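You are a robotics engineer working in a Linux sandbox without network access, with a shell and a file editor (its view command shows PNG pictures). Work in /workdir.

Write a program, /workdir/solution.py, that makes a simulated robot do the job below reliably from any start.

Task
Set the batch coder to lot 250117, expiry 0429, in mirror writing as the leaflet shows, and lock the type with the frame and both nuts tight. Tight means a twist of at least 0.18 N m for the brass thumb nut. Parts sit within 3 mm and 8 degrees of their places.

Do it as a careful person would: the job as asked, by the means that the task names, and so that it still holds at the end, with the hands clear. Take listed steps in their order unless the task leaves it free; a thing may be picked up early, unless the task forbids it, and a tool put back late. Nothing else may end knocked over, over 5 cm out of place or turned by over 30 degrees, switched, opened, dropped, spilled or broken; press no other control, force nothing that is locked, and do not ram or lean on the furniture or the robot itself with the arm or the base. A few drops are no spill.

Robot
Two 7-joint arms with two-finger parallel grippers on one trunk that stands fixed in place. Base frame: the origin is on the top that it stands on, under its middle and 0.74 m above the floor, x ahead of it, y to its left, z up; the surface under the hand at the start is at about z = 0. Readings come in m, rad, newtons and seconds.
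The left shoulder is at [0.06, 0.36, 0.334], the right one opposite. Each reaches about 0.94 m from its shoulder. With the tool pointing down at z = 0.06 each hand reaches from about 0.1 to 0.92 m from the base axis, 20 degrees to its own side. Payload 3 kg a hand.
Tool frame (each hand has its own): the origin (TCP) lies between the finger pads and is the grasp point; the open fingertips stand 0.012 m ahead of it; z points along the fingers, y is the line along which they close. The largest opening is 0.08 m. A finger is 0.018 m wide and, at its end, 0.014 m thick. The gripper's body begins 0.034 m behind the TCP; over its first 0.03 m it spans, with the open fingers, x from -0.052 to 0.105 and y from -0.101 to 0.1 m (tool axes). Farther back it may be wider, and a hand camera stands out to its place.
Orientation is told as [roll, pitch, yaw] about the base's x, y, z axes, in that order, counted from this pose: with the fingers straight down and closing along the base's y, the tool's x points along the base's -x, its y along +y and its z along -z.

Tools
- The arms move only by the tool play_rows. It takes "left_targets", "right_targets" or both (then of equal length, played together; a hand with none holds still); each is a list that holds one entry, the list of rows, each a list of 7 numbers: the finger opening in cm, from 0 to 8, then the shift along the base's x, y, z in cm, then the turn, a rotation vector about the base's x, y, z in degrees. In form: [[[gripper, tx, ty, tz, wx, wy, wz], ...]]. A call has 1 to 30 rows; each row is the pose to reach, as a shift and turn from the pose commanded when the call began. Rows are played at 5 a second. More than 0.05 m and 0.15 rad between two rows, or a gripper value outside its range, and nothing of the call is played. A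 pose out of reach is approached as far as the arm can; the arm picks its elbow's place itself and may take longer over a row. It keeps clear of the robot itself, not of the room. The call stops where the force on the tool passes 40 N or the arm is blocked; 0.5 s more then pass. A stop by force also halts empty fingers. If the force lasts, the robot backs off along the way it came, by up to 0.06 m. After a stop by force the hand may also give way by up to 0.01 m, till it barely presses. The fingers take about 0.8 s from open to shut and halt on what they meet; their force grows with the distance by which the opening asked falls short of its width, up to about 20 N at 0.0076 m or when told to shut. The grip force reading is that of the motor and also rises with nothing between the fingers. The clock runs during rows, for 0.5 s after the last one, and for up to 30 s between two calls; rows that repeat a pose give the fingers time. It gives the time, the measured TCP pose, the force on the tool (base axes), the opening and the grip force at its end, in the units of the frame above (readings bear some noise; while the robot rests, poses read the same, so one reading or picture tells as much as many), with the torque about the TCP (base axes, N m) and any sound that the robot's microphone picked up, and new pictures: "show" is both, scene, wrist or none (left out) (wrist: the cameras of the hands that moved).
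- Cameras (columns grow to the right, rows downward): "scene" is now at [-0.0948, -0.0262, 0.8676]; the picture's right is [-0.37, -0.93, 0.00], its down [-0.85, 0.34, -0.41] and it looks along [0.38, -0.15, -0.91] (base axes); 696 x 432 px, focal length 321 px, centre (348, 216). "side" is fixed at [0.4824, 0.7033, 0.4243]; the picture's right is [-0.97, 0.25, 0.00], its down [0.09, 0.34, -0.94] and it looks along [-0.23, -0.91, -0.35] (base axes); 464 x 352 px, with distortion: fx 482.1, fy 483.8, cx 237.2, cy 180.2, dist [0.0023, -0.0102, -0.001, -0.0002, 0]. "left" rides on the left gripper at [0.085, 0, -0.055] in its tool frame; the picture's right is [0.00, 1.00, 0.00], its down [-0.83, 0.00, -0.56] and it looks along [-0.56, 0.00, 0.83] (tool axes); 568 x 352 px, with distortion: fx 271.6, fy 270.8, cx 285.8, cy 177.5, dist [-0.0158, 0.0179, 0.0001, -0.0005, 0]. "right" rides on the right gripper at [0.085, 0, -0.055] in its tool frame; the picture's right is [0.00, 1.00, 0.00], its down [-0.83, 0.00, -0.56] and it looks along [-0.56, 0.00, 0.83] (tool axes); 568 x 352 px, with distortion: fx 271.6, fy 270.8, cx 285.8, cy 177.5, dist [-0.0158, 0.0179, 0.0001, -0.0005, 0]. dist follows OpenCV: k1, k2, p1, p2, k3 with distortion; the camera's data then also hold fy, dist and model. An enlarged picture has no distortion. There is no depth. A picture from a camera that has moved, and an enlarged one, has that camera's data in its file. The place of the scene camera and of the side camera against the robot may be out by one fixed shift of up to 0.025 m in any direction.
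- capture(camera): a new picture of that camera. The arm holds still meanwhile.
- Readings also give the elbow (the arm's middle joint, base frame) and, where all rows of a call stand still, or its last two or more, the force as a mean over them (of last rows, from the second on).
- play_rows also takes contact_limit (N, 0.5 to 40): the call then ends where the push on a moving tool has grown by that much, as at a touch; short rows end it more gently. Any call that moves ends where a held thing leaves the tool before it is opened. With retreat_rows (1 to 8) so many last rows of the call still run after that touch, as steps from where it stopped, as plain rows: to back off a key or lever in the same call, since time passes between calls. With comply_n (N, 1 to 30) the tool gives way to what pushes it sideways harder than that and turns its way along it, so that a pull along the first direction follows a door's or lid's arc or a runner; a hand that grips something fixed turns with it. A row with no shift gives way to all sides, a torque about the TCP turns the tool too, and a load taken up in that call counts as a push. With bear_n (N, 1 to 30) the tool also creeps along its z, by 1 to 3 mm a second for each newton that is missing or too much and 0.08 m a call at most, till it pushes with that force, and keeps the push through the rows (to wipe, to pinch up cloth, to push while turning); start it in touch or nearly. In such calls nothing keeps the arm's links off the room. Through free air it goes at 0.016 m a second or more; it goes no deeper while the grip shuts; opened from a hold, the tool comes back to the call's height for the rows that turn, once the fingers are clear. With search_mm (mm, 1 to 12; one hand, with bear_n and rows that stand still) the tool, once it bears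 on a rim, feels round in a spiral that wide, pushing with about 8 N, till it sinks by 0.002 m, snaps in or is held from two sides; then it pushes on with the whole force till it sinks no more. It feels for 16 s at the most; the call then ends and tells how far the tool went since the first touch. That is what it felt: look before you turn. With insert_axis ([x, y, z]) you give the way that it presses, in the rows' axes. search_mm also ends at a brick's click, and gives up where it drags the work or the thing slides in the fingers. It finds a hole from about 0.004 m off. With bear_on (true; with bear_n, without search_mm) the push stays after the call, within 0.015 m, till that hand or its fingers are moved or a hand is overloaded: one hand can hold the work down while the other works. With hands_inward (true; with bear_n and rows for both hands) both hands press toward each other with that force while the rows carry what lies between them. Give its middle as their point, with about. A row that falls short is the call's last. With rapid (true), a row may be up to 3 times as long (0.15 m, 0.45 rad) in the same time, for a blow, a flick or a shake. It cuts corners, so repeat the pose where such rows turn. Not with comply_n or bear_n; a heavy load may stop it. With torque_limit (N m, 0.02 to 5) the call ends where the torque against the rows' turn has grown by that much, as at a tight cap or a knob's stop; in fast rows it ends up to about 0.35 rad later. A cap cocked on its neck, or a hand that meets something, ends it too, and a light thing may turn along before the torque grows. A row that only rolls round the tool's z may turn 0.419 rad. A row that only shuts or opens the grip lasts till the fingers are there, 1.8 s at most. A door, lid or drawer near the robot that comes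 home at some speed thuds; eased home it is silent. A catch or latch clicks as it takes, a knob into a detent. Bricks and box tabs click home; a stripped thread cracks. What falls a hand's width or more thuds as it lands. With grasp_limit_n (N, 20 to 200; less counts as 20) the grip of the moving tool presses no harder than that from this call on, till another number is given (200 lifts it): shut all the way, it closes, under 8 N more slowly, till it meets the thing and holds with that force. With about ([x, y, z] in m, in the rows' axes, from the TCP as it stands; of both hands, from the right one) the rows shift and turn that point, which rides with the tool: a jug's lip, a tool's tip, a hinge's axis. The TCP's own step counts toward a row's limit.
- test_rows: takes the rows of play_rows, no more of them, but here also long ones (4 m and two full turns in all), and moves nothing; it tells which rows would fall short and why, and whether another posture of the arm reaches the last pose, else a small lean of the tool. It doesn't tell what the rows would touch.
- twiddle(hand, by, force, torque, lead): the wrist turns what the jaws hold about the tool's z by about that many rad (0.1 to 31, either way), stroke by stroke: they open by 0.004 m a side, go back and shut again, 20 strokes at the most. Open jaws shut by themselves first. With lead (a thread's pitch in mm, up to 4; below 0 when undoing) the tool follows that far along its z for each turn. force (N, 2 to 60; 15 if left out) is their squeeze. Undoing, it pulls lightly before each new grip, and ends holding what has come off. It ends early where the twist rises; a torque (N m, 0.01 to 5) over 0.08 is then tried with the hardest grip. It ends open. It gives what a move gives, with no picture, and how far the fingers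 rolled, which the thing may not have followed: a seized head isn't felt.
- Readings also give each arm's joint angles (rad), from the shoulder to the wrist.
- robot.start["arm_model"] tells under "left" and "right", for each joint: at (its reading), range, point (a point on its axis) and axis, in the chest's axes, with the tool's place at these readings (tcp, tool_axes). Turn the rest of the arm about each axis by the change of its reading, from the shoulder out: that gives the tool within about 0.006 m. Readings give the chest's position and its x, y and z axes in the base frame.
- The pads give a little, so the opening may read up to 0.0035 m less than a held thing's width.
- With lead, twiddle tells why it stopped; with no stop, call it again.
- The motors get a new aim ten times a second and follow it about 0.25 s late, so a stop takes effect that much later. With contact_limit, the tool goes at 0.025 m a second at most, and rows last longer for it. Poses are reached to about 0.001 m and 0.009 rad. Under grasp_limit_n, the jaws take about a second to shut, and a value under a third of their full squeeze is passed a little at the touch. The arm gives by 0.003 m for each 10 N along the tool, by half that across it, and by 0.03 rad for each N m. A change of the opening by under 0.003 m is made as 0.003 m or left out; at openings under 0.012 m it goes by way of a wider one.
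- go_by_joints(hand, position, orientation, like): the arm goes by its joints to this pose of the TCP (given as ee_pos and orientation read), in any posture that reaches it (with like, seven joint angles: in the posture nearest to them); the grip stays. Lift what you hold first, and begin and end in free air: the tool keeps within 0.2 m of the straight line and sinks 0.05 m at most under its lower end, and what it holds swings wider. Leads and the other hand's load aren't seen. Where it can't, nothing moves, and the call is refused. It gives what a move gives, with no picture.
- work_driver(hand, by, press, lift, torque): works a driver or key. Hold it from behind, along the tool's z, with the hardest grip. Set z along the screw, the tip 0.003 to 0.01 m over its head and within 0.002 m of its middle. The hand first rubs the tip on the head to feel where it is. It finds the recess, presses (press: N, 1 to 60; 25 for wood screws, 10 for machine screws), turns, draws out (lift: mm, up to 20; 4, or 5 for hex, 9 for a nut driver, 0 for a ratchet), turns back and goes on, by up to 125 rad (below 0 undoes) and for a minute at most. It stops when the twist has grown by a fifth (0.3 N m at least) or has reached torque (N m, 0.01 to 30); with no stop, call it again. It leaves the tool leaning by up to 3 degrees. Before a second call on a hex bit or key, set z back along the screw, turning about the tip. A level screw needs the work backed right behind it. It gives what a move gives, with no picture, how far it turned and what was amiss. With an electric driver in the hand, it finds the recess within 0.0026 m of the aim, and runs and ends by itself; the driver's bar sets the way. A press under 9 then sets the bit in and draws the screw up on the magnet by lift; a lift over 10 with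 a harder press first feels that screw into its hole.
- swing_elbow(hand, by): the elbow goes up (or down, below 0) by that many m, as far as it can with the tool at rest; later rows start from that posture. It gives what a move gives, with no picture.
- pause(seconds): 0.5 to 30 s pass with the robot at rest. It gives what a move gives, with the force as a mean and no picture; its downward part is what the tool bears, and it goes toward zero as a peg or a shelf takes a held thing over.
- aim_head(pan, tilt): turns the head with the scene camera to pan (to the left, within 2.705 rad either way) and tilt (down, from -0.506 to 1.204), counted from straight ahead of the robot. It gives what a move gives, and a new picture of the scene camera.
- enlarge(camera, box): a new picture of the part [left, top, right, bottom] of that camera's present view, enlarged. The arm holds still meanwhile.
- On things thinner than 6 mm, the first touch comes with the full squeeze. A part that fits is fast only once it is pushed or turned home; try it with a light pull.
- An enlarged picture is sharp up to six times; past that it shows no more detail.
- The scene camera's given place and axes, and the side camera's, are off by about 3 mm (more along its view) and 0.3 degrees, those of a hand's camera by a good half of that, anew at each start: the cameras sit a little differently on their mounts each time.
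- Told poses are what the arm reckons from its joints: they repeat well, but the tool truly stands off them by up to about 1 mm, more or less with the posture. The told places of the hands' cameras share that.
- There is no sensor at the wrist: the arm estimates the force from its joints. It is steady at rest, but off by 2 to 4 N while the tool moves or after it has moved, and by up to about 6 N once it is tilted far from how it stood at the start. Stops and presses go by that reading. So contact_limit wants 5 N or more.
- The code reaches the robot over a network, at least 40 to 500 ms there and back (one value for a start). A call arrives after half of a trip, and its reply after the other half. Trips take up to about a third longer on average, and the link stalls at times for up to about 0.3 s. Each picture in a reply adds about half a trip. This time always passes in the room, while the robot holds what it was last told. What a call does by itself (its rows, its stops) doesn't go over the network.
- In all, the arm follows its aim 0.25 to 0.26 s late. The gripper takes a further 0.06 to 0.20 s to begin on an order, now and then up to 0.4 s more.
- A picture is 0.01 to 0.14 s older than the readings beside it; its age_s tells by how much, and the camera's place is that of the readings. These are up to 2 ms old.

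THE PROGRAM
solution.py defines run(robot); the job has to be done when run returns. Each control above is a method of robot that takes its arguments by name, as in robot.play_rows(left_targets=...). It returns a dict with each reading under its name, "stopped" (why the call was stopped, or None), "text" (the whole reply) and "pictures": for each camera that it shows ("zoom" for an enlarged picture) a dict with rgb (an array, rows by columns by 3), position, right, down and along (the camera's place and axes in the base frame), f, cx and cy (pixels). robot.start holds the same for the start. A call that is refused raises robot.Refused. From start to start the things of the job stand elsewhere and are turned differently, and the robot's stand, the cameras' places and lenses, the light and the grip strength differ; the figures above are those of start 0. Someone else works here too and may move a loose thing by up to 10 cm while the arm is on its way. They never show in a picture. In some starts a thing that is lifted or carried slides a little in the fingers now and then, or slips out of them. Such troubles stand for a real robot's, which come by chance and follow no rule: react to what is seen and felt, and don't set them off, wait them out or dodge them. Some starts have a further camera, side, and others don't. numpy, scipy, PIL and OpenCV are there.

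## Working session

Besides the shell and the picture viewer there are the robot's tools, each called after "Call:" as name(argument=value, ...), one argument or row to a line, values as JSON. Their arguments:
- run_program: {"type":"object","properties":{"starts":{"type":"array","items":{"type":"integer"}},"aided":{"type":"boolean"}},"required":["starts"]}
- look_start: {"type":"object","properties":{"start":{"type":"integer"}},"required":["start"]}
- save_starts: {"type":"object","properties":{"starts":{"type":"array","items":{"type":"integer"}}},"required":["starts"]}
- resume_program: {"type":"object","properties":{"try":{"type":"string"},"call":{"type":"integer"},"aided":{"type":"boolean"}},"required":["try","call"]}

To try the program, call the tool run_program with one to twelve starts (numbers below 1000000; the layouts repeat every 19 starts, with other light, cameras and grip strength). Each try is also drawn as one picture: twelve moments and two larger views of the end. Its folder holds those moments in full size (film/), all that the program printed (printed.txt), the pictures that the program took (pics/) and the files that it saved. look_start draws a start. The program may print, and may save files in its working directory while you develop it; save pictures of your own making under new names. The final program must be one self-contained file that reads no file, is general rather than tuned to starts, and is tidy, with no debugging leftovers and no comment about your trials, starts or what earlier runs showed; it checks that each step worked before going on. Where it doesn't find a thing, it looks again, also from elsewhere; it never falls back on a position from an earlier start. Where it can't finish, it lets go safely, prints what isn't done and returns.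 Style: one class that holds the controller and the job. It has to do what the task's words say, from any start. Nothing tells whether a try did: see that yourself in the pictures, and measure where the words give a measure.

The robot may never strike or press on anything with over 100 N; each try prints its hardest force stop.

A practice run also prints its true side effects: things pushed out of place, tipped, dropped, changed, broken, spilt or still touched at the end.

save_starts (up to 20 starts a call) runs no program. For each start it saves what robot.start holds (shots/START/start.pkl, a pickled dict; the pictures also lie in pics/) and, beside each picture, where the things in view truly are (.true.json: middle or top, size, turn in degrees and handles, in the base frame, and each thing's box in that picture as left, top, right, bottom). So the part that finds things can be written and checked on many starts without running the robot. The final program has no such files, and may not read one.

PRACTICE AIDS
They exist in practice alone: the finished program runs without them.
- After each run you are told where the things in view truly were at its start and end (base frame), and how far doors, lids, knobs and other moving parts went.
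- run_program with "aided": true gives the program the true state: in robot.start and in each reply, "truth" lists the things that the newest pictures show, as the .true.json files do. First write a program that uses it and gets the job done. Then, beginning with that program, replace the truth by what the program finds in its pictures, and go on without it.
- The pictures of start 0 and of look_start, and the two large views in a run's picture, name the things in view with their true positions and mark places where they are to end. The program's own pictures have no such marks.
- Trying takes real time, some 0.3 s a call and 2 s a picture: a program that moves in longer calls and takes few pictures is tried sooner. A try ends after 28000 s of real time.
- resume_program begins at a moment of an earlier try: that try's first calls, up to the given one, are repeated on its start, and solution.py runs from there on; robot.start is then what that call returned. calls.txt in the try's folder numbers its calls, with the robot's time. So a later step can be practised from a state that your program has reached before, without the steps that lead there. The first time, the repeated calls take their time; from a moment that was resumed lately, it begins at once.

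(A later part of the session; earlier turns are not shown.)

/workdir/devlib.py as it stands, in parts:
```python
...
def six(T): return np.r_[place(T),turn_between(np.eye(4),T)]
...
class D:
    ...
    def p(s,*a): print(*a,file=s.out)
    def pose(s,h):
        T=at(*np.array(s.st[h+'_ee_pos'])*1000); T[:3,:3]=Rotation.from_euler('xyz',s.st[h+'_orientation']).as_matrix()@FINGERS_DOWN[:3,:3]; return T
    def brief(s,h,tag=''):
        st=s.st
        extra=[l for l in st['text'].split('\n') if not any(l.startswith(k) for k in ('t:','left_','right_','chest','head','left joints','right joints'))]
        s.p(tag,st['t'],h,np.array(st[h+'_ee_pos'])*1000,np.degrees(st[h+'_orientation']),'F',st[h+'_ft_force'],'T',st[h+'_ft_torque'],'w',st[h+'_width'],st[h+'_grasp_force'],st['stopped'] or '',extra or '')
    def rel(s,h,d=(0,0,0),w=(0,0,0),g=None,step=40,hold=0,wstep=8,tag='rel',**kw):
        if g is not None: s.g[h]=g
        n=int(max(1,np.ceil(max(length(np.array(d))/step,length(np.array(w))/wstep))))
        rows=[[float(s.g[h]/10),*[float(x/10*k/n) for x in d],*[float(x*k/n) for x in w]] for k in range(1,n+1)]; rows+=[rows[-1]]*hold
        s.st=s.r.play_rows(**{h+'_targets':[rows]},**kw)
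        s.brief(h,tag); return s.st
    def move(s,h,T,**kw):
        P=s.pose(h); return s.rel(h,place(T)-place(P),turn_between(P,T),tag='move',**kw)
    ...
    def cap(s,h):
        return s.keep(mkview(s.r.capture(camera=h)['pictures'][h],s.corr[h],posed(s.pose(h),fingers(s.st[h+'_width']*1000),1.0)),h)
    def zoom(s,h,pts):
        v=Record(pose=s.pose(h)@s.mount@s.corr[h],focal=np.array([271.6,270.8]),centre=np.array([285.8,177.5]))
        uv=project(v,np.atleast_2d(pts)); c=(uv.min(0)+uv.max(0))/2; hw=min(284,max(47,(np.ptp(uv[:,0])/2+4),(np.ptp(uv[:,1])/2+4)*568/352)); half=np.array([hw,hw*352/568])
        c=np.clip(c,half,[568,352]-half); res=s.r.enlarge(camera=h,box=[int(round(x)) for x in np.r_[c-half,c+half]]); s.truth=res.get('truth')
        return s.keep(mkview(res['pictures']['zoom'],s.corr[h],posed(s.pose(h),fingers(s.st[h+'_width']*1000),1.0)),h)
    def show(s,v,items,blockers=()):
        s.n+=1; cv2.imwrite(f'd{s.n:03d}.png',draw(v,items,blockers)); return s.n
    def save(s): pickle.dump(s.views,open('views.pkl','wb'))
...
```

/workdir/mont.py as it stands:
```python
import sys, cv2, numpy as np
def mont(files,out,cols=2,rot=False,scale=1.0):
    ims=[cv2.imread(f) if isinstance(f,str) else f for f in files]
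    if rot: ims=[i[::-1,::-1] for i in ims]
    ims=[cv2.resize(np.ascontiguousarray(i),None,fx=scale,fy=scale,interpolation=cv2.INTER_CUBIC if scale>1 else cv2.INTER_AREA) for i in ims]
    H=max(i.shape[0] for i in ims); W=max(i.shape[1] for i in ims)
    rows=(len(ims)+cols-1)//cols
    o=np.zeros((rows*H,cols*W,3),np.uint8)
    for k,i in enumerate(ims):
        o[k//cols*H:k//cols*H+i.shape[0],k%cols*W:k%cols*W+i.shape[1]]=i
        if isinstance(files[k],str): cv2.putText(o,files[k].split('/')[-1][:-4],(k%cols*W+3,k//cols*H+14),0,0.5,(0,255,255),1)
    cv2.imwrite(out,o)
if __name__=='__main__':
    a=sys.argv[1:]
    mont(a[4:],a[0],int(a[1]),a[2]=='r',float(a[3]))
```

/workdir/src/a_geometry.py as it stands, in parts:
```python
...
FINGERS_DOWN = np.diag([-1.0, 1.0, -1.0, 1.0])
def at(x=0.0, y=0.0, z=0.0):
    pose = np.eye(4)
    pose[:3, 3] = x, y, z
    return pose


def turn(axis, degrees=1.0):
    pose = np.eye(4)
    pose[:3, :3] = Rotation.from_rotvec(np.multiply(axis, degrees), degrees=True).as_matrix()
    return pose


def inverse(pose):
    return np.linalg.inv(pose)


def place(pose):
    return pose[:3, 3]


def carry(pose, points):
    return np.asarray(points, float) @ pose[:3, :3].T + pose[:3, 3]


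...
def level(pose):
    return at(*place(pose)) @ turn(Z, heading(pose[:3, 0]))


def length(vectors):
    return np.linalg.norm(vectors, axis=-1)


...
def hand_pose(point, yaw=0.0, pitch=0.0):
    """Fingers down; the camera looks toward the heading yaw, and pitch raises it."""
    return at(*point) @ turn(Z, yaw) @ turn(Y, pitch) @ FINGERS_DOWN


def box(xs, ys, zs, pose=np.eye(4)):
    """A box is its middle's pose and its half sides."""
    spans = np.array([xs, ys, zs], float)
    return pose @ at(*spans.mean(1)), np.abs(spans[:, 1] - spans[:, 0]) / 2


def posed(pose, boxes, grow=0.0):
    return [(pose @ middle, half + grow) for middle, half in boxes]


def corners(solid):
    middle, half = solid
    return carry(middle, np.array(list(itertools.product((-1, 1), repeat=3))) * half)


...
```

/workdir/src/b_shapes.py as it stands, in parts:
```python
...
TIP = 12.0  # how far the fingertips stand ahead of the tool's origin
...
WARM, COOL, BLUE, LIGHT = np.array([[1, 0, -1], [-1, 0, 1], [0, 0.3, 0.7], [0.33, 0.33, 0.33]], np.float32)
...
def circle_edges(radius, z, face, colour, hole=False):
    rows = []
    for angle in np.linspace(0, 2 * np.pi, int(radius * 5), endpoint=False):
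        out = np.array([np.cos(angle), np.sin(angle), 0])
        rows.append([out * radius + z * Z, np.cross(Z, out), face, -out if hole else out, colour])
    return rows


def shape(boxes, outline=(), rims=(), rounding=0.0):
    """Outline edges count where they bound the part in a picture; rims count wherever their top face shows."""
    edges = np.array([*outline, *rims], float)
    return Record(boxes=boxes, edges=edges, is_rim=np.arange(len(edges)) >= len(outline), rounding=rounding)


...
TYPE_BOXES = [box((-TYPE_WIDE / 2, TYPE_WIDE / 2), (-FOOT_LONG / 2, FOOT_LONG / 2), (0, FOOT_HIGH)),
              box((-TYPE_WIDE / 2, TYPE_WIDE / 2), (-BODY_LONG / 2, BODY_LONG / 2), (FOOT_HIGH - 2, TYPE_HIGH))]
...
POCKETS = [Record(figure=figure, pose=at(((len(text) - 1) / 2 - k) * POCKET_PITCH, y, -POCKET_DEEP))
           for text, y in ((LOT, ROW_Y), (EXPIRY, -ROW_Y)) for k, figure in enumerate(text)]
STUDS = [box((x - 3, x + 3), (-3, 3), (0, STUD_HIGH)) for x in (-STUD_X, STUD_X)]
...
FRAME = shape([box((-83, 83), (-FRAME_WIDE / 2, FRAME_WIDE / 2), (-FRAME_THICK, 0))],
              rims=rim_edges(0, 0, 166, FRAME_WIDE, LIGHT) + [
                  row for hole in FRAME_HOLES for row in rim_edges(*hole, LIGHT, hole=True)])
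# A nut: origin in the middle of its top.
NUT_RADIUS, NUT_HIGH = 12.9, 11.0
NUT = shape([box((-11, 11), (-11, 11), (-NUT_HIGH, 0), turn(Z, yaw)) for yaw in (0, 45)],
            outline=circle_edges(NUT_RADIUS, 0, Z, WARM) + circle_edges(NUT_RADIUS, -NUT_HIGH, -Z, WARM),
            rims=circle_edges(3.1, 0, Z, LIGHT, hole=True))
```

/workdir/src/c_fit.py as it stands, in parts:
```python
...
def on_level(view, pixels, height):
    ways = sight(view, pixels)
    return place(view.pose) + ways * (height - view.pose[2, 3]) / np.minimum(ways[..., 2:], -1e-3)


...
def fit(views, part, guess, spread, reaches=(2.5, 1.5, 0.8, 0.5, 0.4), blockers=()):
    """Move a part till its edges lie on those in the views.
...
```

```bash
cd /workdir; grep -v "^rel" runs/009_start14/log.txt | awk '/^move/{last=$0; next} /^OFF/{print substr(last,1,190)} {print}' | cut -c1-200
```

```text
H [319.83 -19.44  32.15  -0.01   0.26 -90.26] 0.9501557632398754
  look err [ 0.07  0.46 27.23  0.37  0.18  0.17] held [-0.19  0.89 -0.52  0.31  0.16 -0.08] H [ 0.  0.  0.  0.  0. -0.] 0.91 0.0 1
  look err [ 0.17  0.52 27.57  0.38  0.21  0.18] held [ 0.08  0.06  0.02  0.   -0.01  0.  ] H [ 0.    0.   -0.31 -0.   -0.04 -0.01] 0.92 1.0 2
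   at [ 0.1   1.17 24.36 -0.14  0.03  0.18]
   at [ 0.61  0.18 24.66 -0.08  0.04 -0.34]
   at [-0.46 -1.18 24.16  0.26 -0.19  0.01]
move 157.8 left [319.  -19.9  61.3] [ -0.4   -0.11 -90.13] F [-0.8, 0.5, 0.8] T [-0.09, 0.05, -0.08] w 0.0572 33.0 stopped in row 6 (left hand): the force on the tool changed by as much as w
OFF (0, 0, 0) -> [ 0.32  0.   22.46  0.09 -0.08  0.07]
  look err [ 0.44 -0.67 22.3   0.18 -0.    0.04] held [ 0.09 -0.58  0.07  0.1  -0.    0.05] H [-0.    0.09  0.23  0.   -0.08  0.07] 0.92 1.0 3
   at [ 0.54  0.72 24.71  0.18 -0.    0.04]
   at [-0.21  0.75 24.5  -0.39  0.34  0.1 ]
   at [ 0.34  0.72 24.81  0.18 -0.    0.04]
move 163.5 left [320.  -20.5  60.7] [ -0.23  -0.63 -90.07] F [-0.1, 0.4, 0.2] T [0.04, 0.15, -0.02] w 0.0572 32.8 stopped in row 6 (left hand): the force on the tool changed by as much as wa
OFF (0, 0.6, 0) -> [ 1.1   0.35 21.71  0.35 -0.52  0.1 ]
  look err [ 1.16  0.39 21.61  0.36 -0.75  0.04] held [ 0.14  0.03 -0.07 -0.01 -0.28 -0.03] H [ 0.11 -0.01  0.03 -0.01 -0.05  0.03] 0.95 1.0 4
   at [ 0.27 -0.8  25.1  -0.21 -0.01  0.1 ]
   at [ 0.15 -0.25 24.5   0.19  0.16  0.22]
   at [ 0.17 -0.09 24.1  -0.21 -0.01 -0.3 ]
move 169.2 left [319.1 -19.1  54.8] [ -0.4    0.23 -90.41] F [1.3, 0.1, -1.4] T [0.03, 0.21, -0.01] w 0.0572 32.6  
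OFF (0, -0.6, 0) -> [-0.34 -0.52 15.7   0.19  0.11 -0.3 ]
  look err [-0.02 -0.45 15.74  0.12 -0.05 -0.29] held [-0.01  0.27 -0.09 -0.04 -0.14  0.01] H [-0.34  0.21 -0.12  0.03  0.01  0.  ] 0.95 1.0 5
   at [ 0.17  1.22 24.14  0.12  0.01 -0.07]
   at [ 0.08  1.1  24.24 -0.1  -0.1   0.22]
   at [ 0.18  1.09 25.04 -0.1  -0.1   0.22]
move 175.3 left [321.2 -19.   61.3] [ -0.63   0.23 -90.41] F [1.2, 0.4, -1.6] T [-0.08, 0.22, -0.06] w 0.0572 32.6 stopped in row 5 (left hand): the force on the tool changed by as much as w
OFF (0, 1.2, 0) -> [-0.12  1.6  22.24 -0.11 -0.05 -0.29]
  look err [-0.66  1.34 22.22 -0.1   0.11 -0.26] held [-0.43 -0.4   0.2  -0.02  0.1   0.03] H [ 0.12 -0.14  0.22 -0.02 -0.06 -0.01] 0.96 1.0 6
   at [-0.05 -1.47 24.61 -0.1   0.05  0.26]
   at [ 0.66 -0.82 24.42  0.24 -0.   -0.03]
   at [-0.43 -1.13 24.22  0.24 -0.12 -0.03]
move 180.9 left [319.9 -19.4  61.2] [ -0.4    0.   -90.01] F [0.1, -1.0, -1.9] T [0.21, 0.06, -0.1] w 0.0572 33.0 stopped in row 5 (left hand): the force on the tool changed by as much as wa
OFF (0, -1.2, 0) -> [-0.23  0.07 22.12  0.13 -0.12  0.14]
  look err [-0.03  0.13 22.08  0.09 -0.08  0.07] held [ 0.26  0.02 -0.04 -0.04  0.06 -0.07] H [ 0.05 -0.04 -0.   -0.01  0.02  0.  ] 0.94 1.0 7
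   at [ 0.77 -0.38 24.77  0.09 -0.08  0.01]
   at [ 0.53  0.44 24.38 -0.6   0.21  0.02]
   at [ 0.97 -0.18 24.17  0.09 -0.08  0.01]
move 186.6 left [319.8 -19.6  55.3] [ -0.4    0.   -90.07] F [-0.3, -1.5, -2.0] T [0.24, 0.05, -0.09] w 0.0572 32.7  
OFF (0.6, 0, 0) -> [ 0.16  0.05 16.18  0.09 -0.08  0.01]
  look err [ 0.36  0.11 16.23  0.03 -0.2   0.05] held [-0.   -0.02 -0.11 -0.03 -0.08  0.02] H [-0.21 -0.08 -0.16  0.03  0.05 -0.02] 0.93 1.0 8
   at [ 1.53 -0.62 24.93 -0.02  0.09 -0.29]
   at [ 1.42  0.27 24.53 -0.08  0.09  0.23]
   at [ 1.33  0.18 24.23 -0.08  0.09 -0.29]
move 192.8 left [320.  -20.1  55.6] [ -0.52   0.23 -90.01] F [0.2, -0.3, -2.3] T [0.08, 0.22, -0.09] w 0.0572 32.6  
OFF (1.2, 0, 0) -> [ 0.83  0.29 16.53 -0.08  0.03  0.11]
  look err [ 0.89  0.31 16.66  0.05  0.01  0.13] held [ 0.07  0.04 -0.01  0.14 -0.05  0.03] H [ 0.03  0.03 -0.14  0.01 -0.03  0.  ] 0.89 1.0 9
   at [-1.61 -0.12 24.76  0.05  0.01  0.13]
   at [-1.51 -0.02 24.76  0.05  0.01  0.13]
   at [-0.61 -0.01 24.46  0.05  0.01 -0.38]
move 198.8 left [319.3 -19.   60.4] [ -0.4    0.17 -90.13] F [-0.9, -0.8, -1.3] T [-0.04, 0.13, -0.15] w 0.0572 33.2 stopped in row 6 (left hand): the force on the tool changed by as much as
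OFF (-1.2, 0, 0) -> [-0.2  -0.39 21.46  0.16 -0.05  0.02]
  look err [-0.63 -0.17 21.16 -0.1  -1.14  0.07] held [-0.28  0.32 -0.02 -0.28 -1.09  0.04] H [ 0.14  0.09  0.28 -0.02  0.01 -0.01] 0.93 1.0 10
   at [-0.36  0.07 25.07  0.3  -0.11  0.58]
   at [-0.38 -0.07 23.77 -0.1   0.06  0.3 ]
   at [ 0.92  0.03 24.47 -0.1   0.06  0.3 ]
move 204.6 left [319.6 -20.4  60.1] [ -0.23   1.49 -89.61] F [-0.9, -0.4, -0.3] T [0.04, 0.16, -0.23] w 0.0572 33.1 stopped in row 6 (left hand): the force on the tool changed by as much as 
OFF (0, 0, 0.5) -> [ 0.6   0.16 20.87  0.07  0.18  0.58]
  look err [ 0.61  0.06 21.06  0.18  0.67  0.48] held [ 0.29 -0.25  0.18  0.07  0.5  -0.07] H [ 0.29 -0.17 -0.   -0.04  0.01  0.03] 0.94 1.0 11
   at [-0.13 -0.48 25.35  0.01  0.09  1.  ]
   at [-0.13 -0.37 24.05  0.01  0.09  1.05]
   at [ 0.35  0.59 24.86 -0.27 -0.6   1.  ]
move 210.2 left [319.9 -20.   61.2] [ -0.11   0.8  -88.98] F [-1.1, 0.0, 0.4] T [0.13, -0.08, -0.1] w 0.0572 32.9 stopped in row 6 (left hand): the force on the tool changed by as much as wa
OFF (0, 0, 1) -> [ 0.28  0.37 22.16  0.3  -0.02  1.11]
  look err [ 0.09  0.38 22.17  0.18  0.07  1.06] held [ 0.05  0.12  0.05 -0.15  0.06 -0.06] H [ 0.26  0.1   0.04 -0.03 -0.04 -0.01] 0.96 1.0 12
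   at [ 0.01  0.26 24.27  0.07  0.02  0.03]
   at [ 0.    0.36 24.37  0.07  0.02  0.03]
   at [ 0.23 -0.4  24.96 -0.39 -0.16  0.04]
move 215.9 left [319.9 -20.   54.7] [ -0.52   0.92 -89.9 ] F [-0.6, -2.2, -1.7] T [0.32, 0.04, -0.05] w 0.0572 32.7  
OFF (0, 0, 0) -> [ 0.08  0.36 15.67 -0.22  0.19  0.15]
  look err [ 0.48  0.29 15.6  -0.06  0.38  0.16] held [-0.   -0.19 -0.25  0.21  0.23  0.  ] H [-0.42 -0.1  -0.19  0.05  0.04 -0.01] 0.93 1.0 13
```

```bash
cd /workdir; tail -12 runs/009_start14/calls.txt; head -3 runs/009_start14/calls.txt; cat > solution.py <<'EOF'
import sys; sys.path.insert(0,'/workdir')
from devlib import *
def run(robot):
    d=D(robot); h='left'; d.g[h]=0
    H=at(320,-20,32)@turn(Z,-90)
    d.corr[h]=at(-1.55,-.78,-2.2)@turn([.07,-.05,0])
    setb=[b for k in (0,1,7,6,5) for b in posed(H@POCKETS[k].pose,TYPE_BOXES,1)]
    d.rel(h,(0,0,-12),step=2,contact_limit=10)
    d.rel(h,g=66); d.rel(h,(0,0,70),step=20)
    v=d.cap(h); Ff,q=fit([v],FRAME,H@at(0,0,5.5),[1,1,1,.3,.3,.5],blockers=setb+posed(H,STUDS,1)); d.p('F',six(inverse(H)@Ff),q,d.show(v,[(FRAME,Ff)],setb))
    N=at(396,150,19)@turn(Z,-90); G=hand_pose((0,0,TIP-7),0)
    d.move(h,at(0,0,60)@N@G,g=40); d.st=robot.pause(seconds=1)
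    r=robot.capture(camera=h); d.p(r.get('truth'))
    t=min([t for t in r['truth'] if 'nut' in t['name']],key=lambda t:abs(t['centre'][1]-.15))
    N=at(t['centre'][0]*1000,t['centre'][1]*1000,19)@turn(Z,-90); d.move(h,at(0,0,60)@N@G,g=40)
    v=d.zoom(h,corners(posed(N,NUT.boxes,8)[0])); Nf,q=fit([v],NUT,N,[3,3,2,1,1,.1]); d.p('nut',six(inverse(N)@Nf),q,d.show(v,[(NUT,Nf)]))
    N=level(Nf); N[2,3]=19; d.move(h,at(0,0,12)@N@G); d.move(h,N@G,contact_limit=8); d.rel(h,g=0,grasp_limit_n=50); d.rel(h,(0,0,70)); held=inverse(G)
    d.move(h,H@at(-69,0,45)@inverse(held))
    def look():
        nonlocal H,held
        P=d.pose(h)@held; v=d.zoom(h,carry(P,[[25,30,0],[25,-30,0],[-25,30,-30],[-25,-30,-30]]))
        Pf,q=fit([v],NUT,P,[2,1,2,1,2,.1]); Ff,q2=fit([v],FRAME,H@at(0,0,5.5),[1,1,1,.3,.3,.5],blockers=setb+posed(Pf,NUT.boxes,3)+posed(H,STUDS,1))
        e=six(inverse(H@at(-69,0,0))@Pf); d.p('  look err',e,'held',six(inverse(P)@Pf),'F',six(inverse(H)@Ff),round(q,2),round(q2,2),d.show(v,[(NUT,Pf),(FRAME,Ff)],setb))
        held=inverse(d.pose(h))@Pf; return e
    look(); d.move(h,H@at(-69,0,31)@inverse(held)); look()
    d.rel(h,(0,0,-6),step=2,contact_limit=6); look()
    pickle.dump((H,held,d.corr,setb),open('/workdir/state.pkl','wb'))
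    for i in range(3):
        d.rel(h,w=(0,0,-30),wstep=15,bear_n=4); look()
    d.save()
EOF
```

```text
164 206.6 s play_rows
165 207.6 s play_rows
166 208.5 s play_rows
167 210.2 s play_rows
168 210.3 s enlarge
169 211.3 s play_rows
170 212.2 s play_rows
171 213.2 s play_rows
172 214.2 s play_rows
173 215.9 s play_rows
174 216.0 s enlarge
175 217.4 s play_rows
1 2.2 s play_rows
2 3.5 s play_rows
3 7.6 s play_rows
```

Call:
resume_program(
  try="009_start14",
  call=173,
  aided=true,
)

```text
start 14: the program ran to its end; ended at 236 s after 25 calls; force stops 0; side effects: coder type is still touched; coder nut is still touched; picture: runs/010_start14/film.png
truly, at the start (base frame, m): blue type holder middle [0.32, -0.02, 0.029], turned -90.0 degrees; figure zero type middle [0.429, 0.201, 0.021], turned 47.0 degrees; figure zero type middle [0.484, 0.147, 0.021], turned 131.0 degrees; figure one type middle [0.345, 0.149, 0.021], turned -85.0 degrees; figure one type middle [0.206, 0.298, 0.021], turned 27.0 degrees; figure two type middle [0.28, 0.222, 0.021], turned 77.0 degrees; figure two type middle [0.283, 0.293, 0.021], turned 147.0 degrees; figure four type middle [0.483, -0.168, 0.021], turned -113.0 degrees; figure five type middle [0.418, -0.306, 0.021], turned 99.0 degrees; figure seven type middle [0.274, -0.295, 0.021], turned 87.0 degrees; figure nine type middle [0.246, -0.136, 0.021], turned 115.0 degrees; locking frame middle [0.435, -0.02, 0.019], turned -90.0 degrees; brass thumb nut middle [0.396, 0.15, 0.014], turned -90.0 degrees; brass thumb nut middle [0.407, -0.141, 0.014], turned -170.0 degrees; coder leaflet middle [0.625, -0.02, 0.133], turned -90.0 degrees; figure three type middle [0.345, -0.189, 0.021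], turned -88.0 degrees
truly, at the end (base frame, m): blue type holder middle [0.32, -0.02, 0.029], turned -90.0 degrees; figure one type middle [0.336, -0.045, 0.037], turned -90.0 degrees; figure one type middle [0.206, 0.298, 0.021], turned 27.0 degrees; figure two type middle [0.304, -0.029, 0.037], turned -90.0 degrees; figure two type middle [0.283, 0.293, 0.021], turned 147.0 degrees; figure four type middle [0.483, -0.168, 0.021], turned -113.0 degrees; figure five type middle [0.418, -0.306, 0.021], turned 99.0 degrees; figure nine type middle [0.336, 0.022, 0.037], turned -90.0 degrees; locking frame middle [0.32, -0.02, 0.036], turned -90.0 degrees; brass thumb nut middle [0.32, 0.05, 0.051], turned -172.0 degrees; brass thumb nut middle [0.407, -0.141, 0.014], turned -170.0 degrees; coder work board middle [0.35, -0.02, 0.008], turned -90.0 degrees; figure three type middle [0.345, -0.189, 0.021], turned -88.0 degrees; coder leaflet middle [0.625, -0.02, 0.133], turned -90.0 degrees
```

```bash
cd /workdir; cat runs/010_start14/log.txt | cut -c1-300; python3 mont.py v/a.png 3 n 0.8 runs/010_start14/d00[1-9].png
```

```text
rel 217.8 left [319.6 -19.6  45.2] [ -0.4    0.92 -89.9 ] F [-0.3, 0.9, 0.8] T [0.09, 0.02, -0.05] w 0.0572 32.5 stopped in row 6 (left hand): the force on the tool changed by as much as was asked; the commanded pose now lies on the row's line, as far along as the tool got ["stopped in row 6 (left h
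rel 219.3 left [319.7 -19.6  45.3] [ -0.4    0.92 -89.9 ] F [0.4, 0.0, 0.2] T [0.16, 0.12, -0.1] w 0.0662 0.0  
rel 220.6 left [319.6 -19.2 115.5] [ -0.4   0.8 -89.9] F [-0.7, -0.7, -0.3] T [0.11, 0.1, 0.02] w 0.0662 0.0  
F [ 0.04 -0.44  4.62 -0.06  0.29 -0.01] 1.0 1
move 222.3 left [395.7 149.6  83.8] [  0.11   0.11 -90.53] F [-0.2, 0.1, -0.1] T [0.0, 0.13, -0.1] w 0.04 0.1  
[{'name': 'blue type holder', 'centre': [0.32, -0.02, 0.029], 'size': [0.18, 0.084, 0.041], 'yaw': -90.0, 'tilt': 0, 'foot_top_z': [0.008, 0.049]}, {'name': 'figure one type', 'centre': [0.336, -0.046, 0.037], 'size': [0.013, 0.022, 0.026], 'yaw': -90.0, 'tilt': 0, 'foot_top_z': [0.024, 0.05]}, {'na
move 224.9 left [409.7  86.2  84.2] [  0.11   0.4  -89.78] F [0.7, -0.7, -1.4] T [0.03, 0.16, -0.09] w 0.04 0.1  
nut [ 1.03  0.43 -2.08  0.    0.37  0.  ] 0.5949367088607594 2
move 226.0 left [411.5  86.4  35.8] [ -0.11  -0.52 -89.9 ] F [0.2, 0.5, 0.6] T [-0.09, 0.13, -0.17] w 0.04 0.0  
move 227.0 left [410.1  86.3  24.6] [ -0.34  -0.11 -90.36] F [-0.7, 0.1, -0.7] T [0.04, 0.04, -0.13] w 0.04 0.1  
rel 228.0 left [409.9  86.2  24.9] [  0.11   0.11 -90.41] F [0.0, -0.7, 0.6] T [0.07, 0.22, -0.11] w 0.0248 33.2  
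rel 228.9 left [409.9  86.4  94.2] [  0.11   0.11 -90.41] F [-0.9, -1.0, -0.9] T [0.17, 0.21, -0.11] w 0.0248 33.0  
move 230.4 left [319.7  48.9  82.1] [ -0.17   0.   -89.73] F [-0.1, 0.1, -2.6] T [0.06, 0.21, -0.11] w 0.0248 33.4  
  look err [ 1.2   0.79 42.27 -0.17  3.02  0.27] held [ 1.1   1.11 -2.83  0.01  3.02  0.  ] F [-0.53 -0.31  5.23  0.02 -0.04  0.01] 0.75 1.0 3
move 231.3 left [319.4  50.1  70.9] [  0.    -2.81 -90.13] F [0.2, -0.1, -0.3] T [0.14, 0.12, -0.16] w 0.0248 33.1  
  look err [ 0.16 -0.2  31.12 -0.    0.65 -0.13] held [-0.22 -0.71 -0.02 -0.01  0.44 -0.  ] F [-0.74 -0.63  4.96 -0.04 -0.05 -0.01] 0.76 1.0 4
rel 232.8 left [319.3  50.6  65.6] [  0.    -2.81 -90.13] F [0.1, 1.0, 0.4] T [0.06, 0.1, -0.11] w 0.0248 32.6 stopped in row 3 (left hand): the force on the tool changed by as much as was asked; the commanded pose now lies on the row's line, as far along as the tool got ["stopped in row 3 (left han
  look err [-0.12 -0.3  26.36 -0.04  0.68 -0.13] held [ 0.21 -0.    0.54 -0.04  0.02 -0.  ] F [-0.62 -0.54  5.17  0.04 -0.    0.03] 0.71 1.0 5
rel 234.0 left [319.5  50.2  65.3] [   0.     -3.21 -120.26] F [1.2, -1.8, 0.6] T [0.07, 0.13, -0.19] w 0.0248 33.0  
  look err [  0.3   -1.33  26.16   0.41   0.28 -30.26] held [ 0.19 -0.37  0.09  0.36  0.1   0.  ] F [-0.14 -0.74  5.13  0.   -0.05  0.  ] 0.77 1.0 6
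rel 235.1 left [319.5  49.8  63.8] [  -0.11   -3.09 -150.52] F [1.6, -3.9, -1.8] T [-0.09, 0.17, -0.19] w 0.0248 32.9  
  look err [  0.2   -2.09  24.59   0.14  -0.03 -60.52] held [ 0.18  0.07 -0.07 -0.07 -0.45  0.  ] F [-0.1  -0.7   5.42 -0.03 -0.05  0.02] 0.77 1.0 7
rel 236.2 left [319.9  49.6  62.4] [  0.4   -2.86 179.91] F [-0.5, -1.8, 6.3] T [-0.01, 0.01, -0.09] w 0.0245 32.3  
  look err [ -0.9   -3.01  22.48   0.41  -0.26 -90.07] held [ 1.06 -0.46 -0.69 -0.22 -0.18  0.  ] F [-0.47 -0.43  5.29  0.07 -0.05 -0.01] 0.74 1.0 8
```

View /workdir/v/a.png

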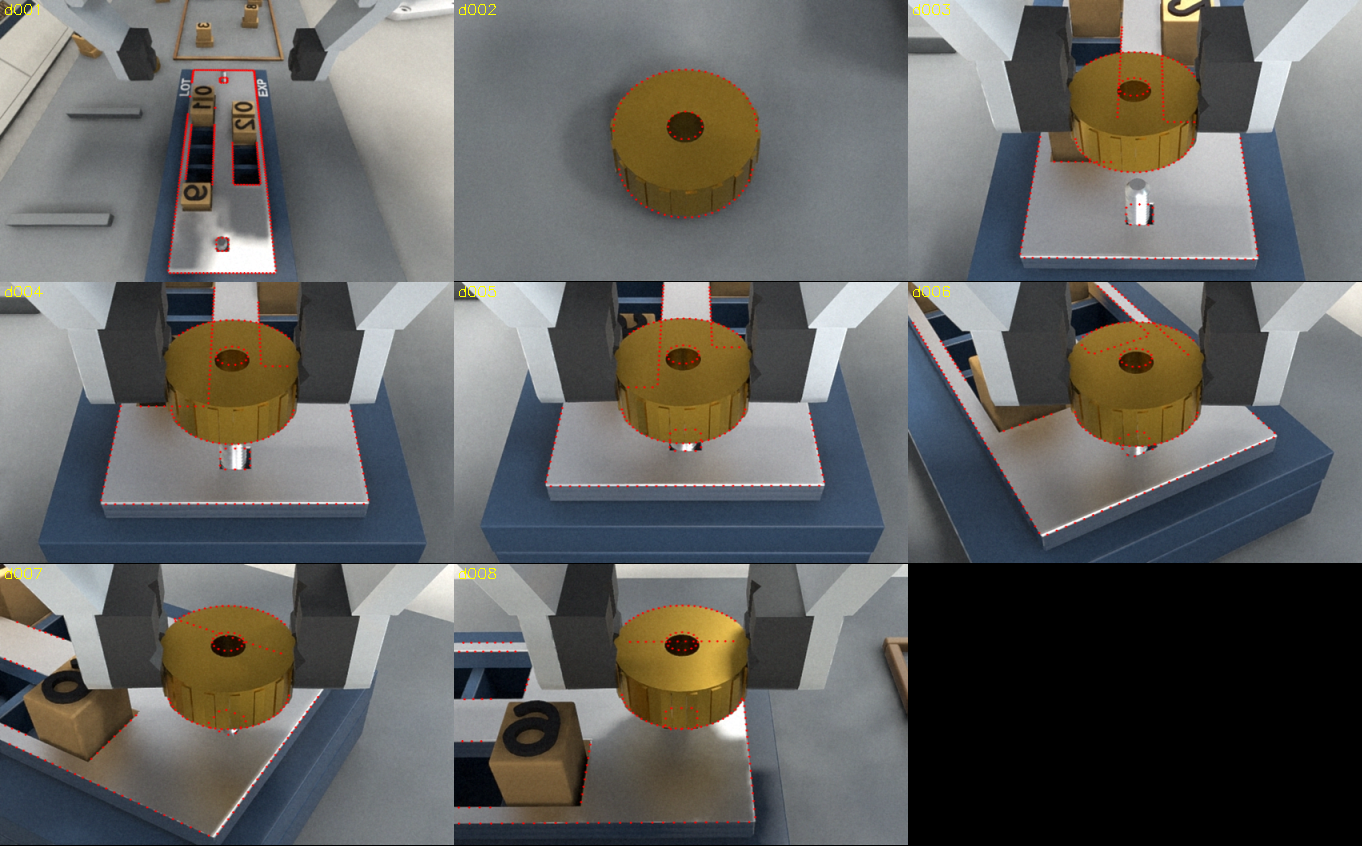

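```bash
cd /workdir; cat > /tmp/n1.py <<'EOF'
import sys; sys.path.insert(0,'/workdir')
from devlib import *
vs=pickle.load(open('runs/010_start14/views.pkl','rb'))
ims=[np.ascontiguousarray(vs[i].rgb[::-1,::-1,::-1]) for i in (1,2)]
a=cv2.resize(ims[0][60:300,160:420],None,fx=3,fy=3,interpolation=cv2.INTER_CUBIC)
b=cv2.resize(ims[1][50:290,150:410],None,fx=3,fy=3,interpolation=cv2.INTER_CUBIC)
cv2.imwrite('v/a.png',np.hstack([a,b]))
EOF
python3 /tmp/n1.py
```

```text
(no output)
```

View /workdir/v/a.png

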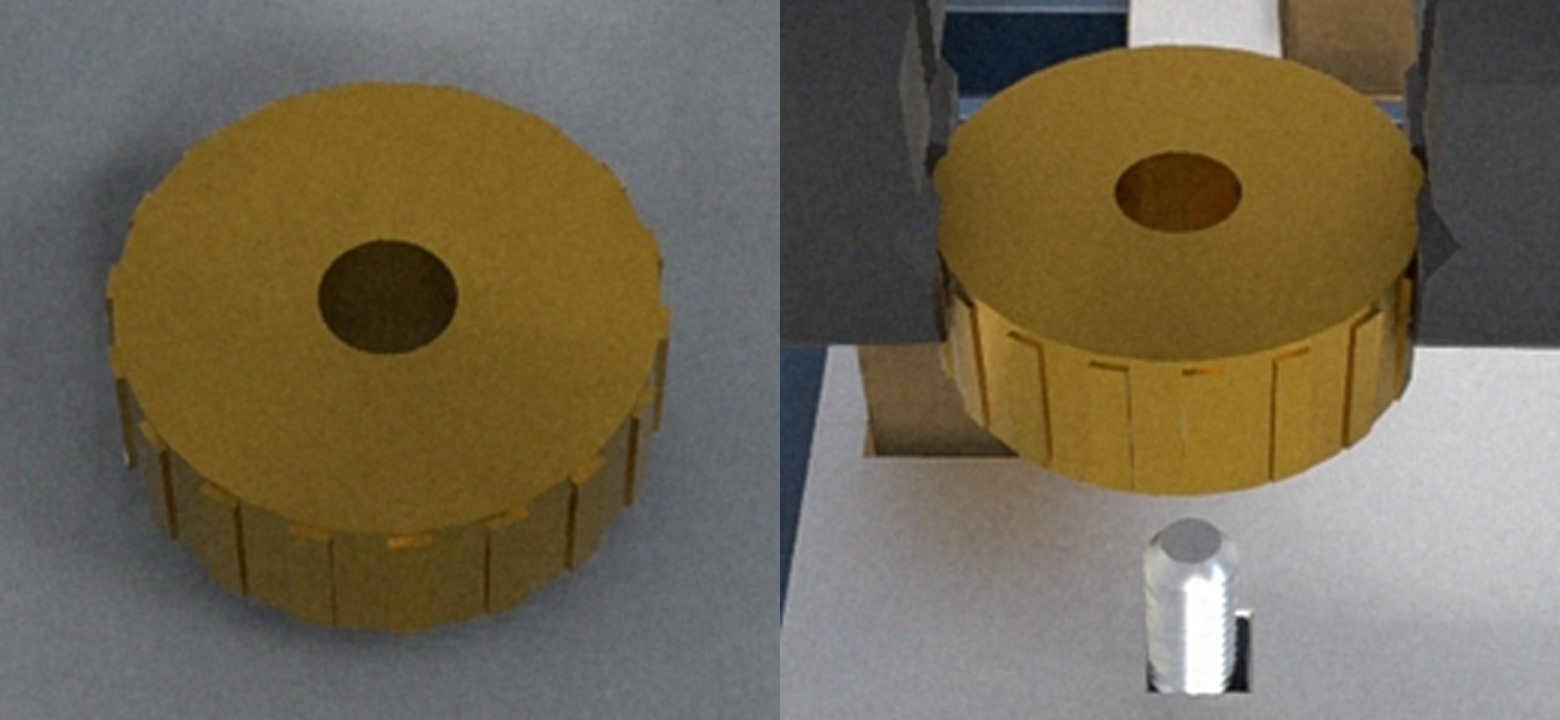

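```bash
cd /workdir; cat > /tmp/n2.py <<'EOF'
import sys; sys.path.insert(0,'/workdir')
from devlib import *
vs=pickle.load(open('runs/010_start14/views.pkl','rb'))
v=vs[1]
def px(x,y,x0,y0): # from the 3x crop of rotated image
    return np.array([567-(x0+(x+.5)/3-.5), 350-(y0+(y+.5)/3-.5)])
print(v.rgb.shape)
for z in (19,18,17):
    P=lambda x,y,zz=z: on_level(v,px(x,y,160,60),zz)
    top,bot,l,r=P(385,82),P(385,533),P(113,300),P(662,300)
    ht,hb,hl,hr=P(388,239),P(388,354),P(318,297),P(458,297)
    print(z,'dia',length(top-bot),length(l-r),'hole',length(ht-hb),length(hl-hr),'centre',(top+bot)/2,(ht+hb)/2)
    for zb in (8,9,10,11): print('  bottom',zb,length((P(385,628,zb)-bot)[:2]))
v=vs[2]; Hd=inverse(v.hand)
for dz in (-6,-5,-4,-3):
    z=v.hand[2,3]+dz
    P=lambda x,y,zz=z: on_level(v,px(x-780,y,150,50),zz)
    top,bot,l,r=P(1178,45),P(1178,362),P(938,205),P(1419,205)
    ht,hb,hl,hr=P(1178,151),P(1178,233),P(1115,192),P(1243,192)
    print(dz,'dia',length(top-bot),length(l-r),'hole',length(ht-hb),length(hl-hr),'centre',carry(Hd,(top+bot)/2),carry(Hd,(ht+hb)/2))
    print('   ',[(hh,round(length((P(1178,495,z-hh)-bot)[:2]),2)) for hh in (8,9,10,11)])
EOF
python3 /tmp/n2.py; python3 - <<'EOF'
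import json,glob
for f in glob.glob('/workdir/shots/14/pics/*scene.true.json'):
    for t in json.load(open(f))['things']:
        if 'nut' in t['name'] or 'frame' in t['name']: print(t)
EOF
```

```text
(351, 568, 3)
19 dia 25.93102594685796 25.957878668226204 hole 6.628870383512282 6.623751761750847 centre [410.47  87.86  19.  ] [410.32  87.81  19.  ]
  bottom 8 1.1963131278740093
  bottom 9 0.6487392742060252
  bottom 10 0.13010741526536151
  bottom 11 0.4683598837994845
18 dia 26.14221023964164 26.16928165166195 hole 6.682856419651577 6.677696111436306 centre [410.48  87.16  18.  ] [410.34  87.11  18.  ]
  bottom 8 0.6096714221157958
  bottom 9 0.10671817536332824
  bottom 10 0.5073914096602831
  bottom 11 1.053504183132265
17 dia 26.35339453242536 26.380684635097637 hole 6.736842455790929 6.7316404611217635 centre [410.5   86.46  17.  ] [410.35  86.42  17.  ]
  bottom 8 0.09481146875572179
  bottom 9 0.5465077498538313
  bottom 10 1.0930324671888525
  bottom 11 1.6422962508766688
-6 dia 25.753529590751846 24.630011706021964 hole 6.699437780615942 6.593591307336259 centre [2.8 1.  6. ] [2.74 1.   6.  ]
    [(8, np.float64(0.81)), (9, np.float64(0.21)), (10, np.float64(1.21)), (11, np.float64(2.21))]
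-5 dia 25.343359983914503 24.23773606930752 hole 6.592737619349768 6.488576934659882 centre [4.15 0.97 5.  ] [4.09 0.97 5.  ]
    [(8, np.float64(0.67)), (9, np.float64(0.35)), (10, np.float64(1.35)), (11, np.float64(2.35))]
-4 dia 24.9331903770772 23.84546043259302 hole 6.486037458083595 6.38356256198345 centre [5.5  0.95 4.  ] [5.44 0.95 4.  ]
    [(8, np.float64(0.53)), (9, np.float64(0.49)), (10, np.float64(1.49)), (11, np.float64(2.49))]
-3 dia 24.523020770239874 23.453184795878514 hole 6.379337296817434 6.278548189307075 centre [6.85 0.92 3.  ] [6.79 0.92 3.  ]
    [(8, np.float64(0.39)), (9, np.float64(0.63)), (10, np.float64(1.63)), (11, np.float64(2.63))]
{'name': 'locking frame', 'centre': [0.435, -0.02, 0.019], 'size': [0.166, 0.058, 0.005], 'yaw': -90.0, 'tilt': 0, 'foot_top_z': [0.016, 0.021], 'box': [275, 191, 335, 253]}
{'name': 'brass thumb nut', 'centre': [0.396, 0.15, 0.014], 'size': [0.026, 0.026, 0.011], 'yaw': -90.0, 'tilt': 0, 'foot_top_z': [0.008, 0.019], 'box': [279, 282, 295, 297]}
{'name': 'brass thumb nut', 'centre': [0.407, -0.141, 0.014], 'size': [0.026, 0.026, 0.011], 'yaw': -170.0, 'tilt': 0, 'foot_top_z': [0.008, 0.019], 'box': [335, 183, 347, 194]}
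```

```bash
cd /workdir; python3 - <<'EOF'
s=open('src/b_shapes.py').read()
old=s[s.index('NUT_RADIUS, NUT_HIGH'):]
new='''NUT_RADIUS, NUT_HIGH, KNURL_HIGH = 13.0, 11.0, 8.5
NUT = shape([box((-11, 11), (-11, 11), (-NUT_HIGH, 0), turn(Z, yaw)) for yaw in (0, 45)],
            outline=circle_edges(NUT_RADIUS, 0, Z, WARM) + circle_edges(NUT_RADIUS, -KNURL_HIGH, -Z, WARM),
            rims=circle_edges(3.3, 0, Z, LIGHT, hole=True))
'''
open('src/b_shapes.py','w').write(s.replace(old,new))
EOF
sed -n 186,200p runs/010_start14/calls.txt; cat > solution.py <<'EOF'
import sys; sys.path.insert(0,'/workdir')
from devlib import *
def run(robot):
    d=D(robot); h='left'; d.g[h]=0
    H=at(320,-20,32)@turn(Z,-90)
    d.corr[h]=at(-1.55,-.78,-2.2)@turn([.07,-.05,0])
    setb=[b for k in (0,1,7,6,5) for b in posed(H@POCKETS[k].pose,TYPE_BOXES,1)]
    held=at(2,1,6.5)@FINGERS_DOWN
    F=H@at(0,0,5.5)
    def look(free=True):
        nonlocal F,held
        P=d.pose(h)@held; v=d.zoom(h,carry(P,[[25,30,0],[25,-30,0],[-25,30,-30],[-25,-30,-30]]))
        Pf,q=fit([v],NUT,P,[2,1,1,.5,1,.1]); F,q2=fit([v],FRAME,F,[1,1,.3,.2,.2,.5],blockers=setb+posed(Pf,NUT.boxes,3)+posed(H,STUDS,1))
        e=six(inverse(F@at(-69,0,0))@Pf); d.p('  look err',e,'held',six(inverse(d.pose(h))@Pf@FINGERS_DOWN),'F',six(inverse(H)@F),round(q,2),round(q2,2),d.show(v,[(NUT,Pf),(FRAME,F)],setb))
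        for t in d.truth:
            if 'nut' in t['name'] and t['centre'][2]>.03 or 'holder' in t['name']: d.p('     ',t['name'],t['centre'],t['yaw'],t['tilt'])
        if free: held=inverse(d.pose(h))@Pf
        return e
    look()
    d.move(h,F@at(-69,0,28)@turn(Z,80)@inverse(held)); look()
    d.move(h,F@at(-69,0,24.5)@turn(Z,80)@inverse(held)); look()
    d.rel(h,bear_n=6,search_mm=2.5,hold=2); look()
    for by in (1.5,1.5,6.28):
        d.st=robot.twiddle(hand=h,by=by,force=15,torque=0.05,lead=1.0); d.brief(h,'twiddle'); d.p(d.st['left_joint angles']); look(False)
    d.save()
EOF
```

```text
186 228.9 s play_rows
187 230.4 s play_rows
188 230.5 s enlarge
189 231.3 s play_rows
190 231.3 s enlarge
191 232.8 s play_rows
192 232.9 s enlarge
193 234.0 s play_rows
194 234.1 s enlarge
195 235.1 s play_rows
196 235.1 s enlarge
197 236.2 s play_rows
198 236.2 s enlarge
```

Call:
resume_program(
  try="010_start14",
  call=187,
  aided=true,
)

```text
start 14: the program ran to its end; ended at 275 s after 13 calls; force stops 0; side effects: coder type is still touched; picture: runs/011_start14/film.png
truly, at the start (base frame, m): blue type holder middle [0.32, -0.02, 0.029], turned -90.0 degrees; figure zero type middle [0.429, 0.201, 0.021], turned 47.0 degrees; figure zero type middle [0.484, 0.147, 0.021], turned 131.0 degrees; figure one type middle [0.345, 0.149, 0.021], turned -85.0 degrees; figure one type middle [0.206, 0.298, 0.021], turned 27.0 degrees; figure two type middle [0.28, 0.222, 0.021], turned 77.0 degrees; figure two type middle [0.283, 0.293, 0.021], turned 147.0 degrees; figure four type middle [0.483, -0.168, 0.021], turned -113.0 degrees; figure five type middle [0.418, -0.306, 0.021], turned 99.0 degrees; figure seven type middle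 [0.274, -0.295, 0.021], turned 87.0 degrees; figure nine type middle [0.246, -0.136, 0.021], turned 115.0 degrees; locking frame middle [0.435, -0.02, 0.019], turned -90.0 degrees; brass thumb nut middle [0.396, 0.15, 0.014], turned -90.0 degrees; brass thumb nut middle [0.407, -0.141, 0.014], turned -170.0 degrees; coder leaflet middle [0.625, -0.02, 0.133], turned -90.0 degrees; figure three type middle [0.345, -0.189, 0.021], turned -88.0 degrees
truly, at the end (base frame, m): blue type holder middle [0.32, -0.02, 0.029], turned -90.0 degrees; figure zero type middle [0.336, -0.063, 0.037], turned -90.0 degrees; figure zero type middle [0.304, -0.046, 0.037], turned -90.0 degrees; figure one type middle [0.336, -0.046, 0.037], turned -90.0 degrees; figure one type middle [0.206, 0.298, 0.021], turned 27.0 degrees; figure two type middle [0.304, -0.029, 0.037], turned -90.0 degrees; figure two type middle [0.283, 0.293, 0.021], turned 147.0 degrees; figure four type middle [0.483, -0.168, 0.021], turned -113.0 degrees; figure five type middle [0.418, -0.306, 0.021], turned 99.0 degrees; figure nine type middle [0.336, 0.022, 0.037], turned -90.0 degrees; locking frame middle [0.32, -0.02, 0.036], turned -90.0 degrees; brass thumb nut middle [0.32, 0.049, 0.049], turned -158.0 degrees; brass thumb nut middle [0.407, -0.141, 0.014], turned -170.0 degrees; coder work board middle [0.35, -0.02, 0.008], turned -90.0 degrees; figure three type middle [0.345, -0.189, 0.021], turned -88.0 degrees; coder leaflet middle [0.625, -0.02, 0.133], turned -90.0 degrees
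```

```bash
cd /workdir; cat runs/011_start14/log.txt | cut -c1-620
```

```text
  look err [-2.48  1.06 39.15 -0.16  0.37  0.28] held [ 3.29  0.74  6.06 -0.    0.23 -0.  ] F [-0.71 -0.56  5.16 -0.01 -0.14 -0.  ] 0.95 0.98 1
      blue type holder [0.32, -0.02, 0.029] -90.0 0
      brass thumb nut [0.321, 0.05, 0.07] -84.0 0
move 233.1 left [323.   48.2  70.5] [ -0.29  -0.23 -10.31] F [0.4, -0.4, -1.8] T [0.12, 0.09, -0.05] w 0.0248 33.1  
  look err [ 0.46  1.86 27.84 -0.15 -0.02 79.77] held [ 1.86  0.47  5.73 -0.01  0.24 -0.  ] F [-0.35 -0.66  5.13  0.04 -0.17 -0.08] 0.98 1.0 2
      blue type holder [0.32, -0.02, 0.029] -90.0 0
      brass thumb nut [0.323, 0.048, 0.059] -4.0 0
move 234.0 left [321.   48.5  67.5] [-0.17 -0.23 -9.8 ] F [-0.6, -1.0, 0.0] T [0.18, 0.02, -0.12] w 0.0248 32.6  
  look err [ 0.01 -0.32 24.69 -0.11  0.06 80.41] held [ 1.86  0.55  5.9   0.01  0.23 -0.  ] F [-0.28 -0.61  5.09  0.08 -0.16 -0.21] 0.98 1.0 3
      blue type holder [0.32, -0.02, 0.029] -90.0 0
      brass thumb nut [0.321, 0.049, 0.056] -4.0 0
rel 238.5 left [320.3  48.9  61. ] [ -0.29  -0.69 -10.26] F [-0.3, 0.4, -1.3] T [0.05, 0.07, -0.12] w 0.0248 33.2 stopped in row 3 (left hand): it sank and bears again, or is held from two sides; the commanded pose is now the measured one ['the left tool went since the first touch: [-0.0001, 0.0, 0.0]', 'stopped in row 3 (left hand): it sank and bears again, or is held from two sides; the commanded pose is now the measured one']
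  look err [-0.25 -0.71 17.89 -0.03 -0.21 79.88] held [ 1.64  0.45  6.09 -0.03  0.48 -0.  ] F [-0.31 -0.6   5.15  0.06 -0.13 -0.13] 0.94 1.0 4
      blue type holder [0.32, -0.02, 0.029] -90.0 0
      brass thumb nut [0.32, 0.049, 0.049] -4.0 0
twiddle 246.8 left [319.9  48.4  59.9] [  0.4   -0.52 -96.2 ] F [-0.1, 0.9, -0.5] T [-0.06, 0.09, -0.07] w 0.0389 0.0  ['fingers rolled: 1.501', 'strokes: 2']
[-1.157, -0.447, 2.224, 2.613, 1.005, 0.417, -1.522]
  look err [-1.2   0.61 17.6   0.34  0.05 -6.26] held [ 2.21 -0.17  5.15  0.05  0.49 -0.  ] F [-0.34 -0.53  5.24  0.01 -0.09  0.07] 0.91 1.0 5
      blue type holder [0.32, -0.02, 0.029] -90.0 0
      brass thumb nut [0.32, 0.049, 0.049] -89.0 0
twiddle 259.9 left [318.5  49.5  60.5] [   0.29   -0.17 -118.77] F [-1.9, 3.6, 0.4] T [0.07, 0.17, -0.06] w 0.0385 0.0 the twist at the wrist rose to the torque asked for ['fingers rolled: 0.314', 'strokes: 2', 'stopped: the twist at the wrist rose to the torque asked for']
[-1.21, -0.408, 2.267, 2.625, 0.935, 0.389, -1.869]
  look err [ -2.86  -0.04  16.86   0.23  -0.23 -28.25] held [ 1.67  1.05  5.96  0.1  -0.03 -0.  ] F [ 1.43 -0.4   5.66 -0.09  0.02 -0.52] 0.96 0.84 6
      blue type holder [0.32, -0.02, 0.029] -90.0 0
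      brass thumb nut [0.32, 0.049, 0.049] -112.0 0
twiddle 274.6 left [320.1  49.1  62.1] [   0.52    0.11 -165.01] F [0.3, 0.5, -0.2] T [-0.04, 0.17, -0.06] w 0.0389 0.1 the twist at the wrist rose to the torque asked for ['fingers rolled: 0.768', 'strokes: 2', 'stopped: the twist at the wrist rose to the torque asked for']
[-1.346, -0.346, 2.379, 2.641, 0.801, 0.333, -2.585]
  look err [ -0.94   1.76  17.68   0.7    0.12 -74.96] held [ 1.45 -0.4   6.97  0.08  0.39 -0.  ] F [ 0.13 -0.4   5.43  0.02  0.01 -0.05] 0.88 1.0 7
      blue type holder [0.32, -0.02, 0.029] -90.0 0
      brass thumb nut [0.32, 0.049, 0.049] -158.0 0
```

```bash
cd /workdir; tail -14 runs/011_start14/calls.txt; cat > solution.py <<'EOF'
import sys; sys.path.insert(0,'/workdir')
from devlib import *
def run(robot):
    d=D(robot); h='left'; d.g[h]=0
    H=at(320,-20,32)@turn(Z,-90)
    d.corr[h]=at(-1.55,-.78,-2.2)@turn([.07,-.05,0])
    setb=[b for k in (0,1,7,6,5) for b in posed(H@POCKETS[k].pose,TYPE_BOXES,1)]
    held=at(1.6,.4,6)@FINGERS_DOWN
    F=H@at(-.3,-.6,5.2); N=d.pose(h)@held
    def look():
        nonlocal F,N
        v=d.zoom(h,carry(N,[[25,30,0],[25,-30,0],[-25,30,-30],[-25,-30,-30]]))
        N,q=fit([v],NUT,level(N),[1,1,1,.2,.2,.1]); F,q2=fit([v],FRAME,F,[1,1,.3,.2,.2,.5],blockers=setb+posed(N,NUT.boxes,3)+posed(H,STUDS,1))
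        e=six(inverse(F@at(-69,0,0))@N); d.p('  look err',e,'F',six(inverse(H)@F),round(q,2),round(q2,2),d.show(v,[(NUT,N),(FRAME,F)],setb))
        d.p('     ',[(t['centre'],t['yaw'],t['tilt']) for t in d.truth if 'nut' in t['name'] and t['centre'][2]>.03 or 'holder' in t['name']])
        return e
    look()
    for i in range(44):
        d.rel(h,g=0,grasp_limit_n=50,tag='shut')
        P=d.pose(h)
        d.rel(h,(0,0,-.2),w=(0,0,-88),wstep=11,torque_limit=0.25,tag='TURN %d'%i)
        stop=d.st['stopped']
        if stop: look()
        d.rel(h,g=33,tag='open')
        d.move(h,at(*place(N))@turn(Z,-10)@inverse(held),wstep=8)
        if i%4==3: look()
        if stop and i>4: break
    look()
    d.save()
EOF
```

```text
187 230.4 s play_rows
188 230.5 s enlarge
189 233.1 s play_rows
190 233.1 s enlarge
191 234.0 s play_rows
192 234.0 s enlarge
193 238.5 s play_rows
194 238.6 s enlarge
195 246.8 s twiddle
196 246.8 s enlarge
197 259.9 s twiddle
198 260.0 s enlarge
199 274.6 s twiddle
200 274.6 s enlarge
```

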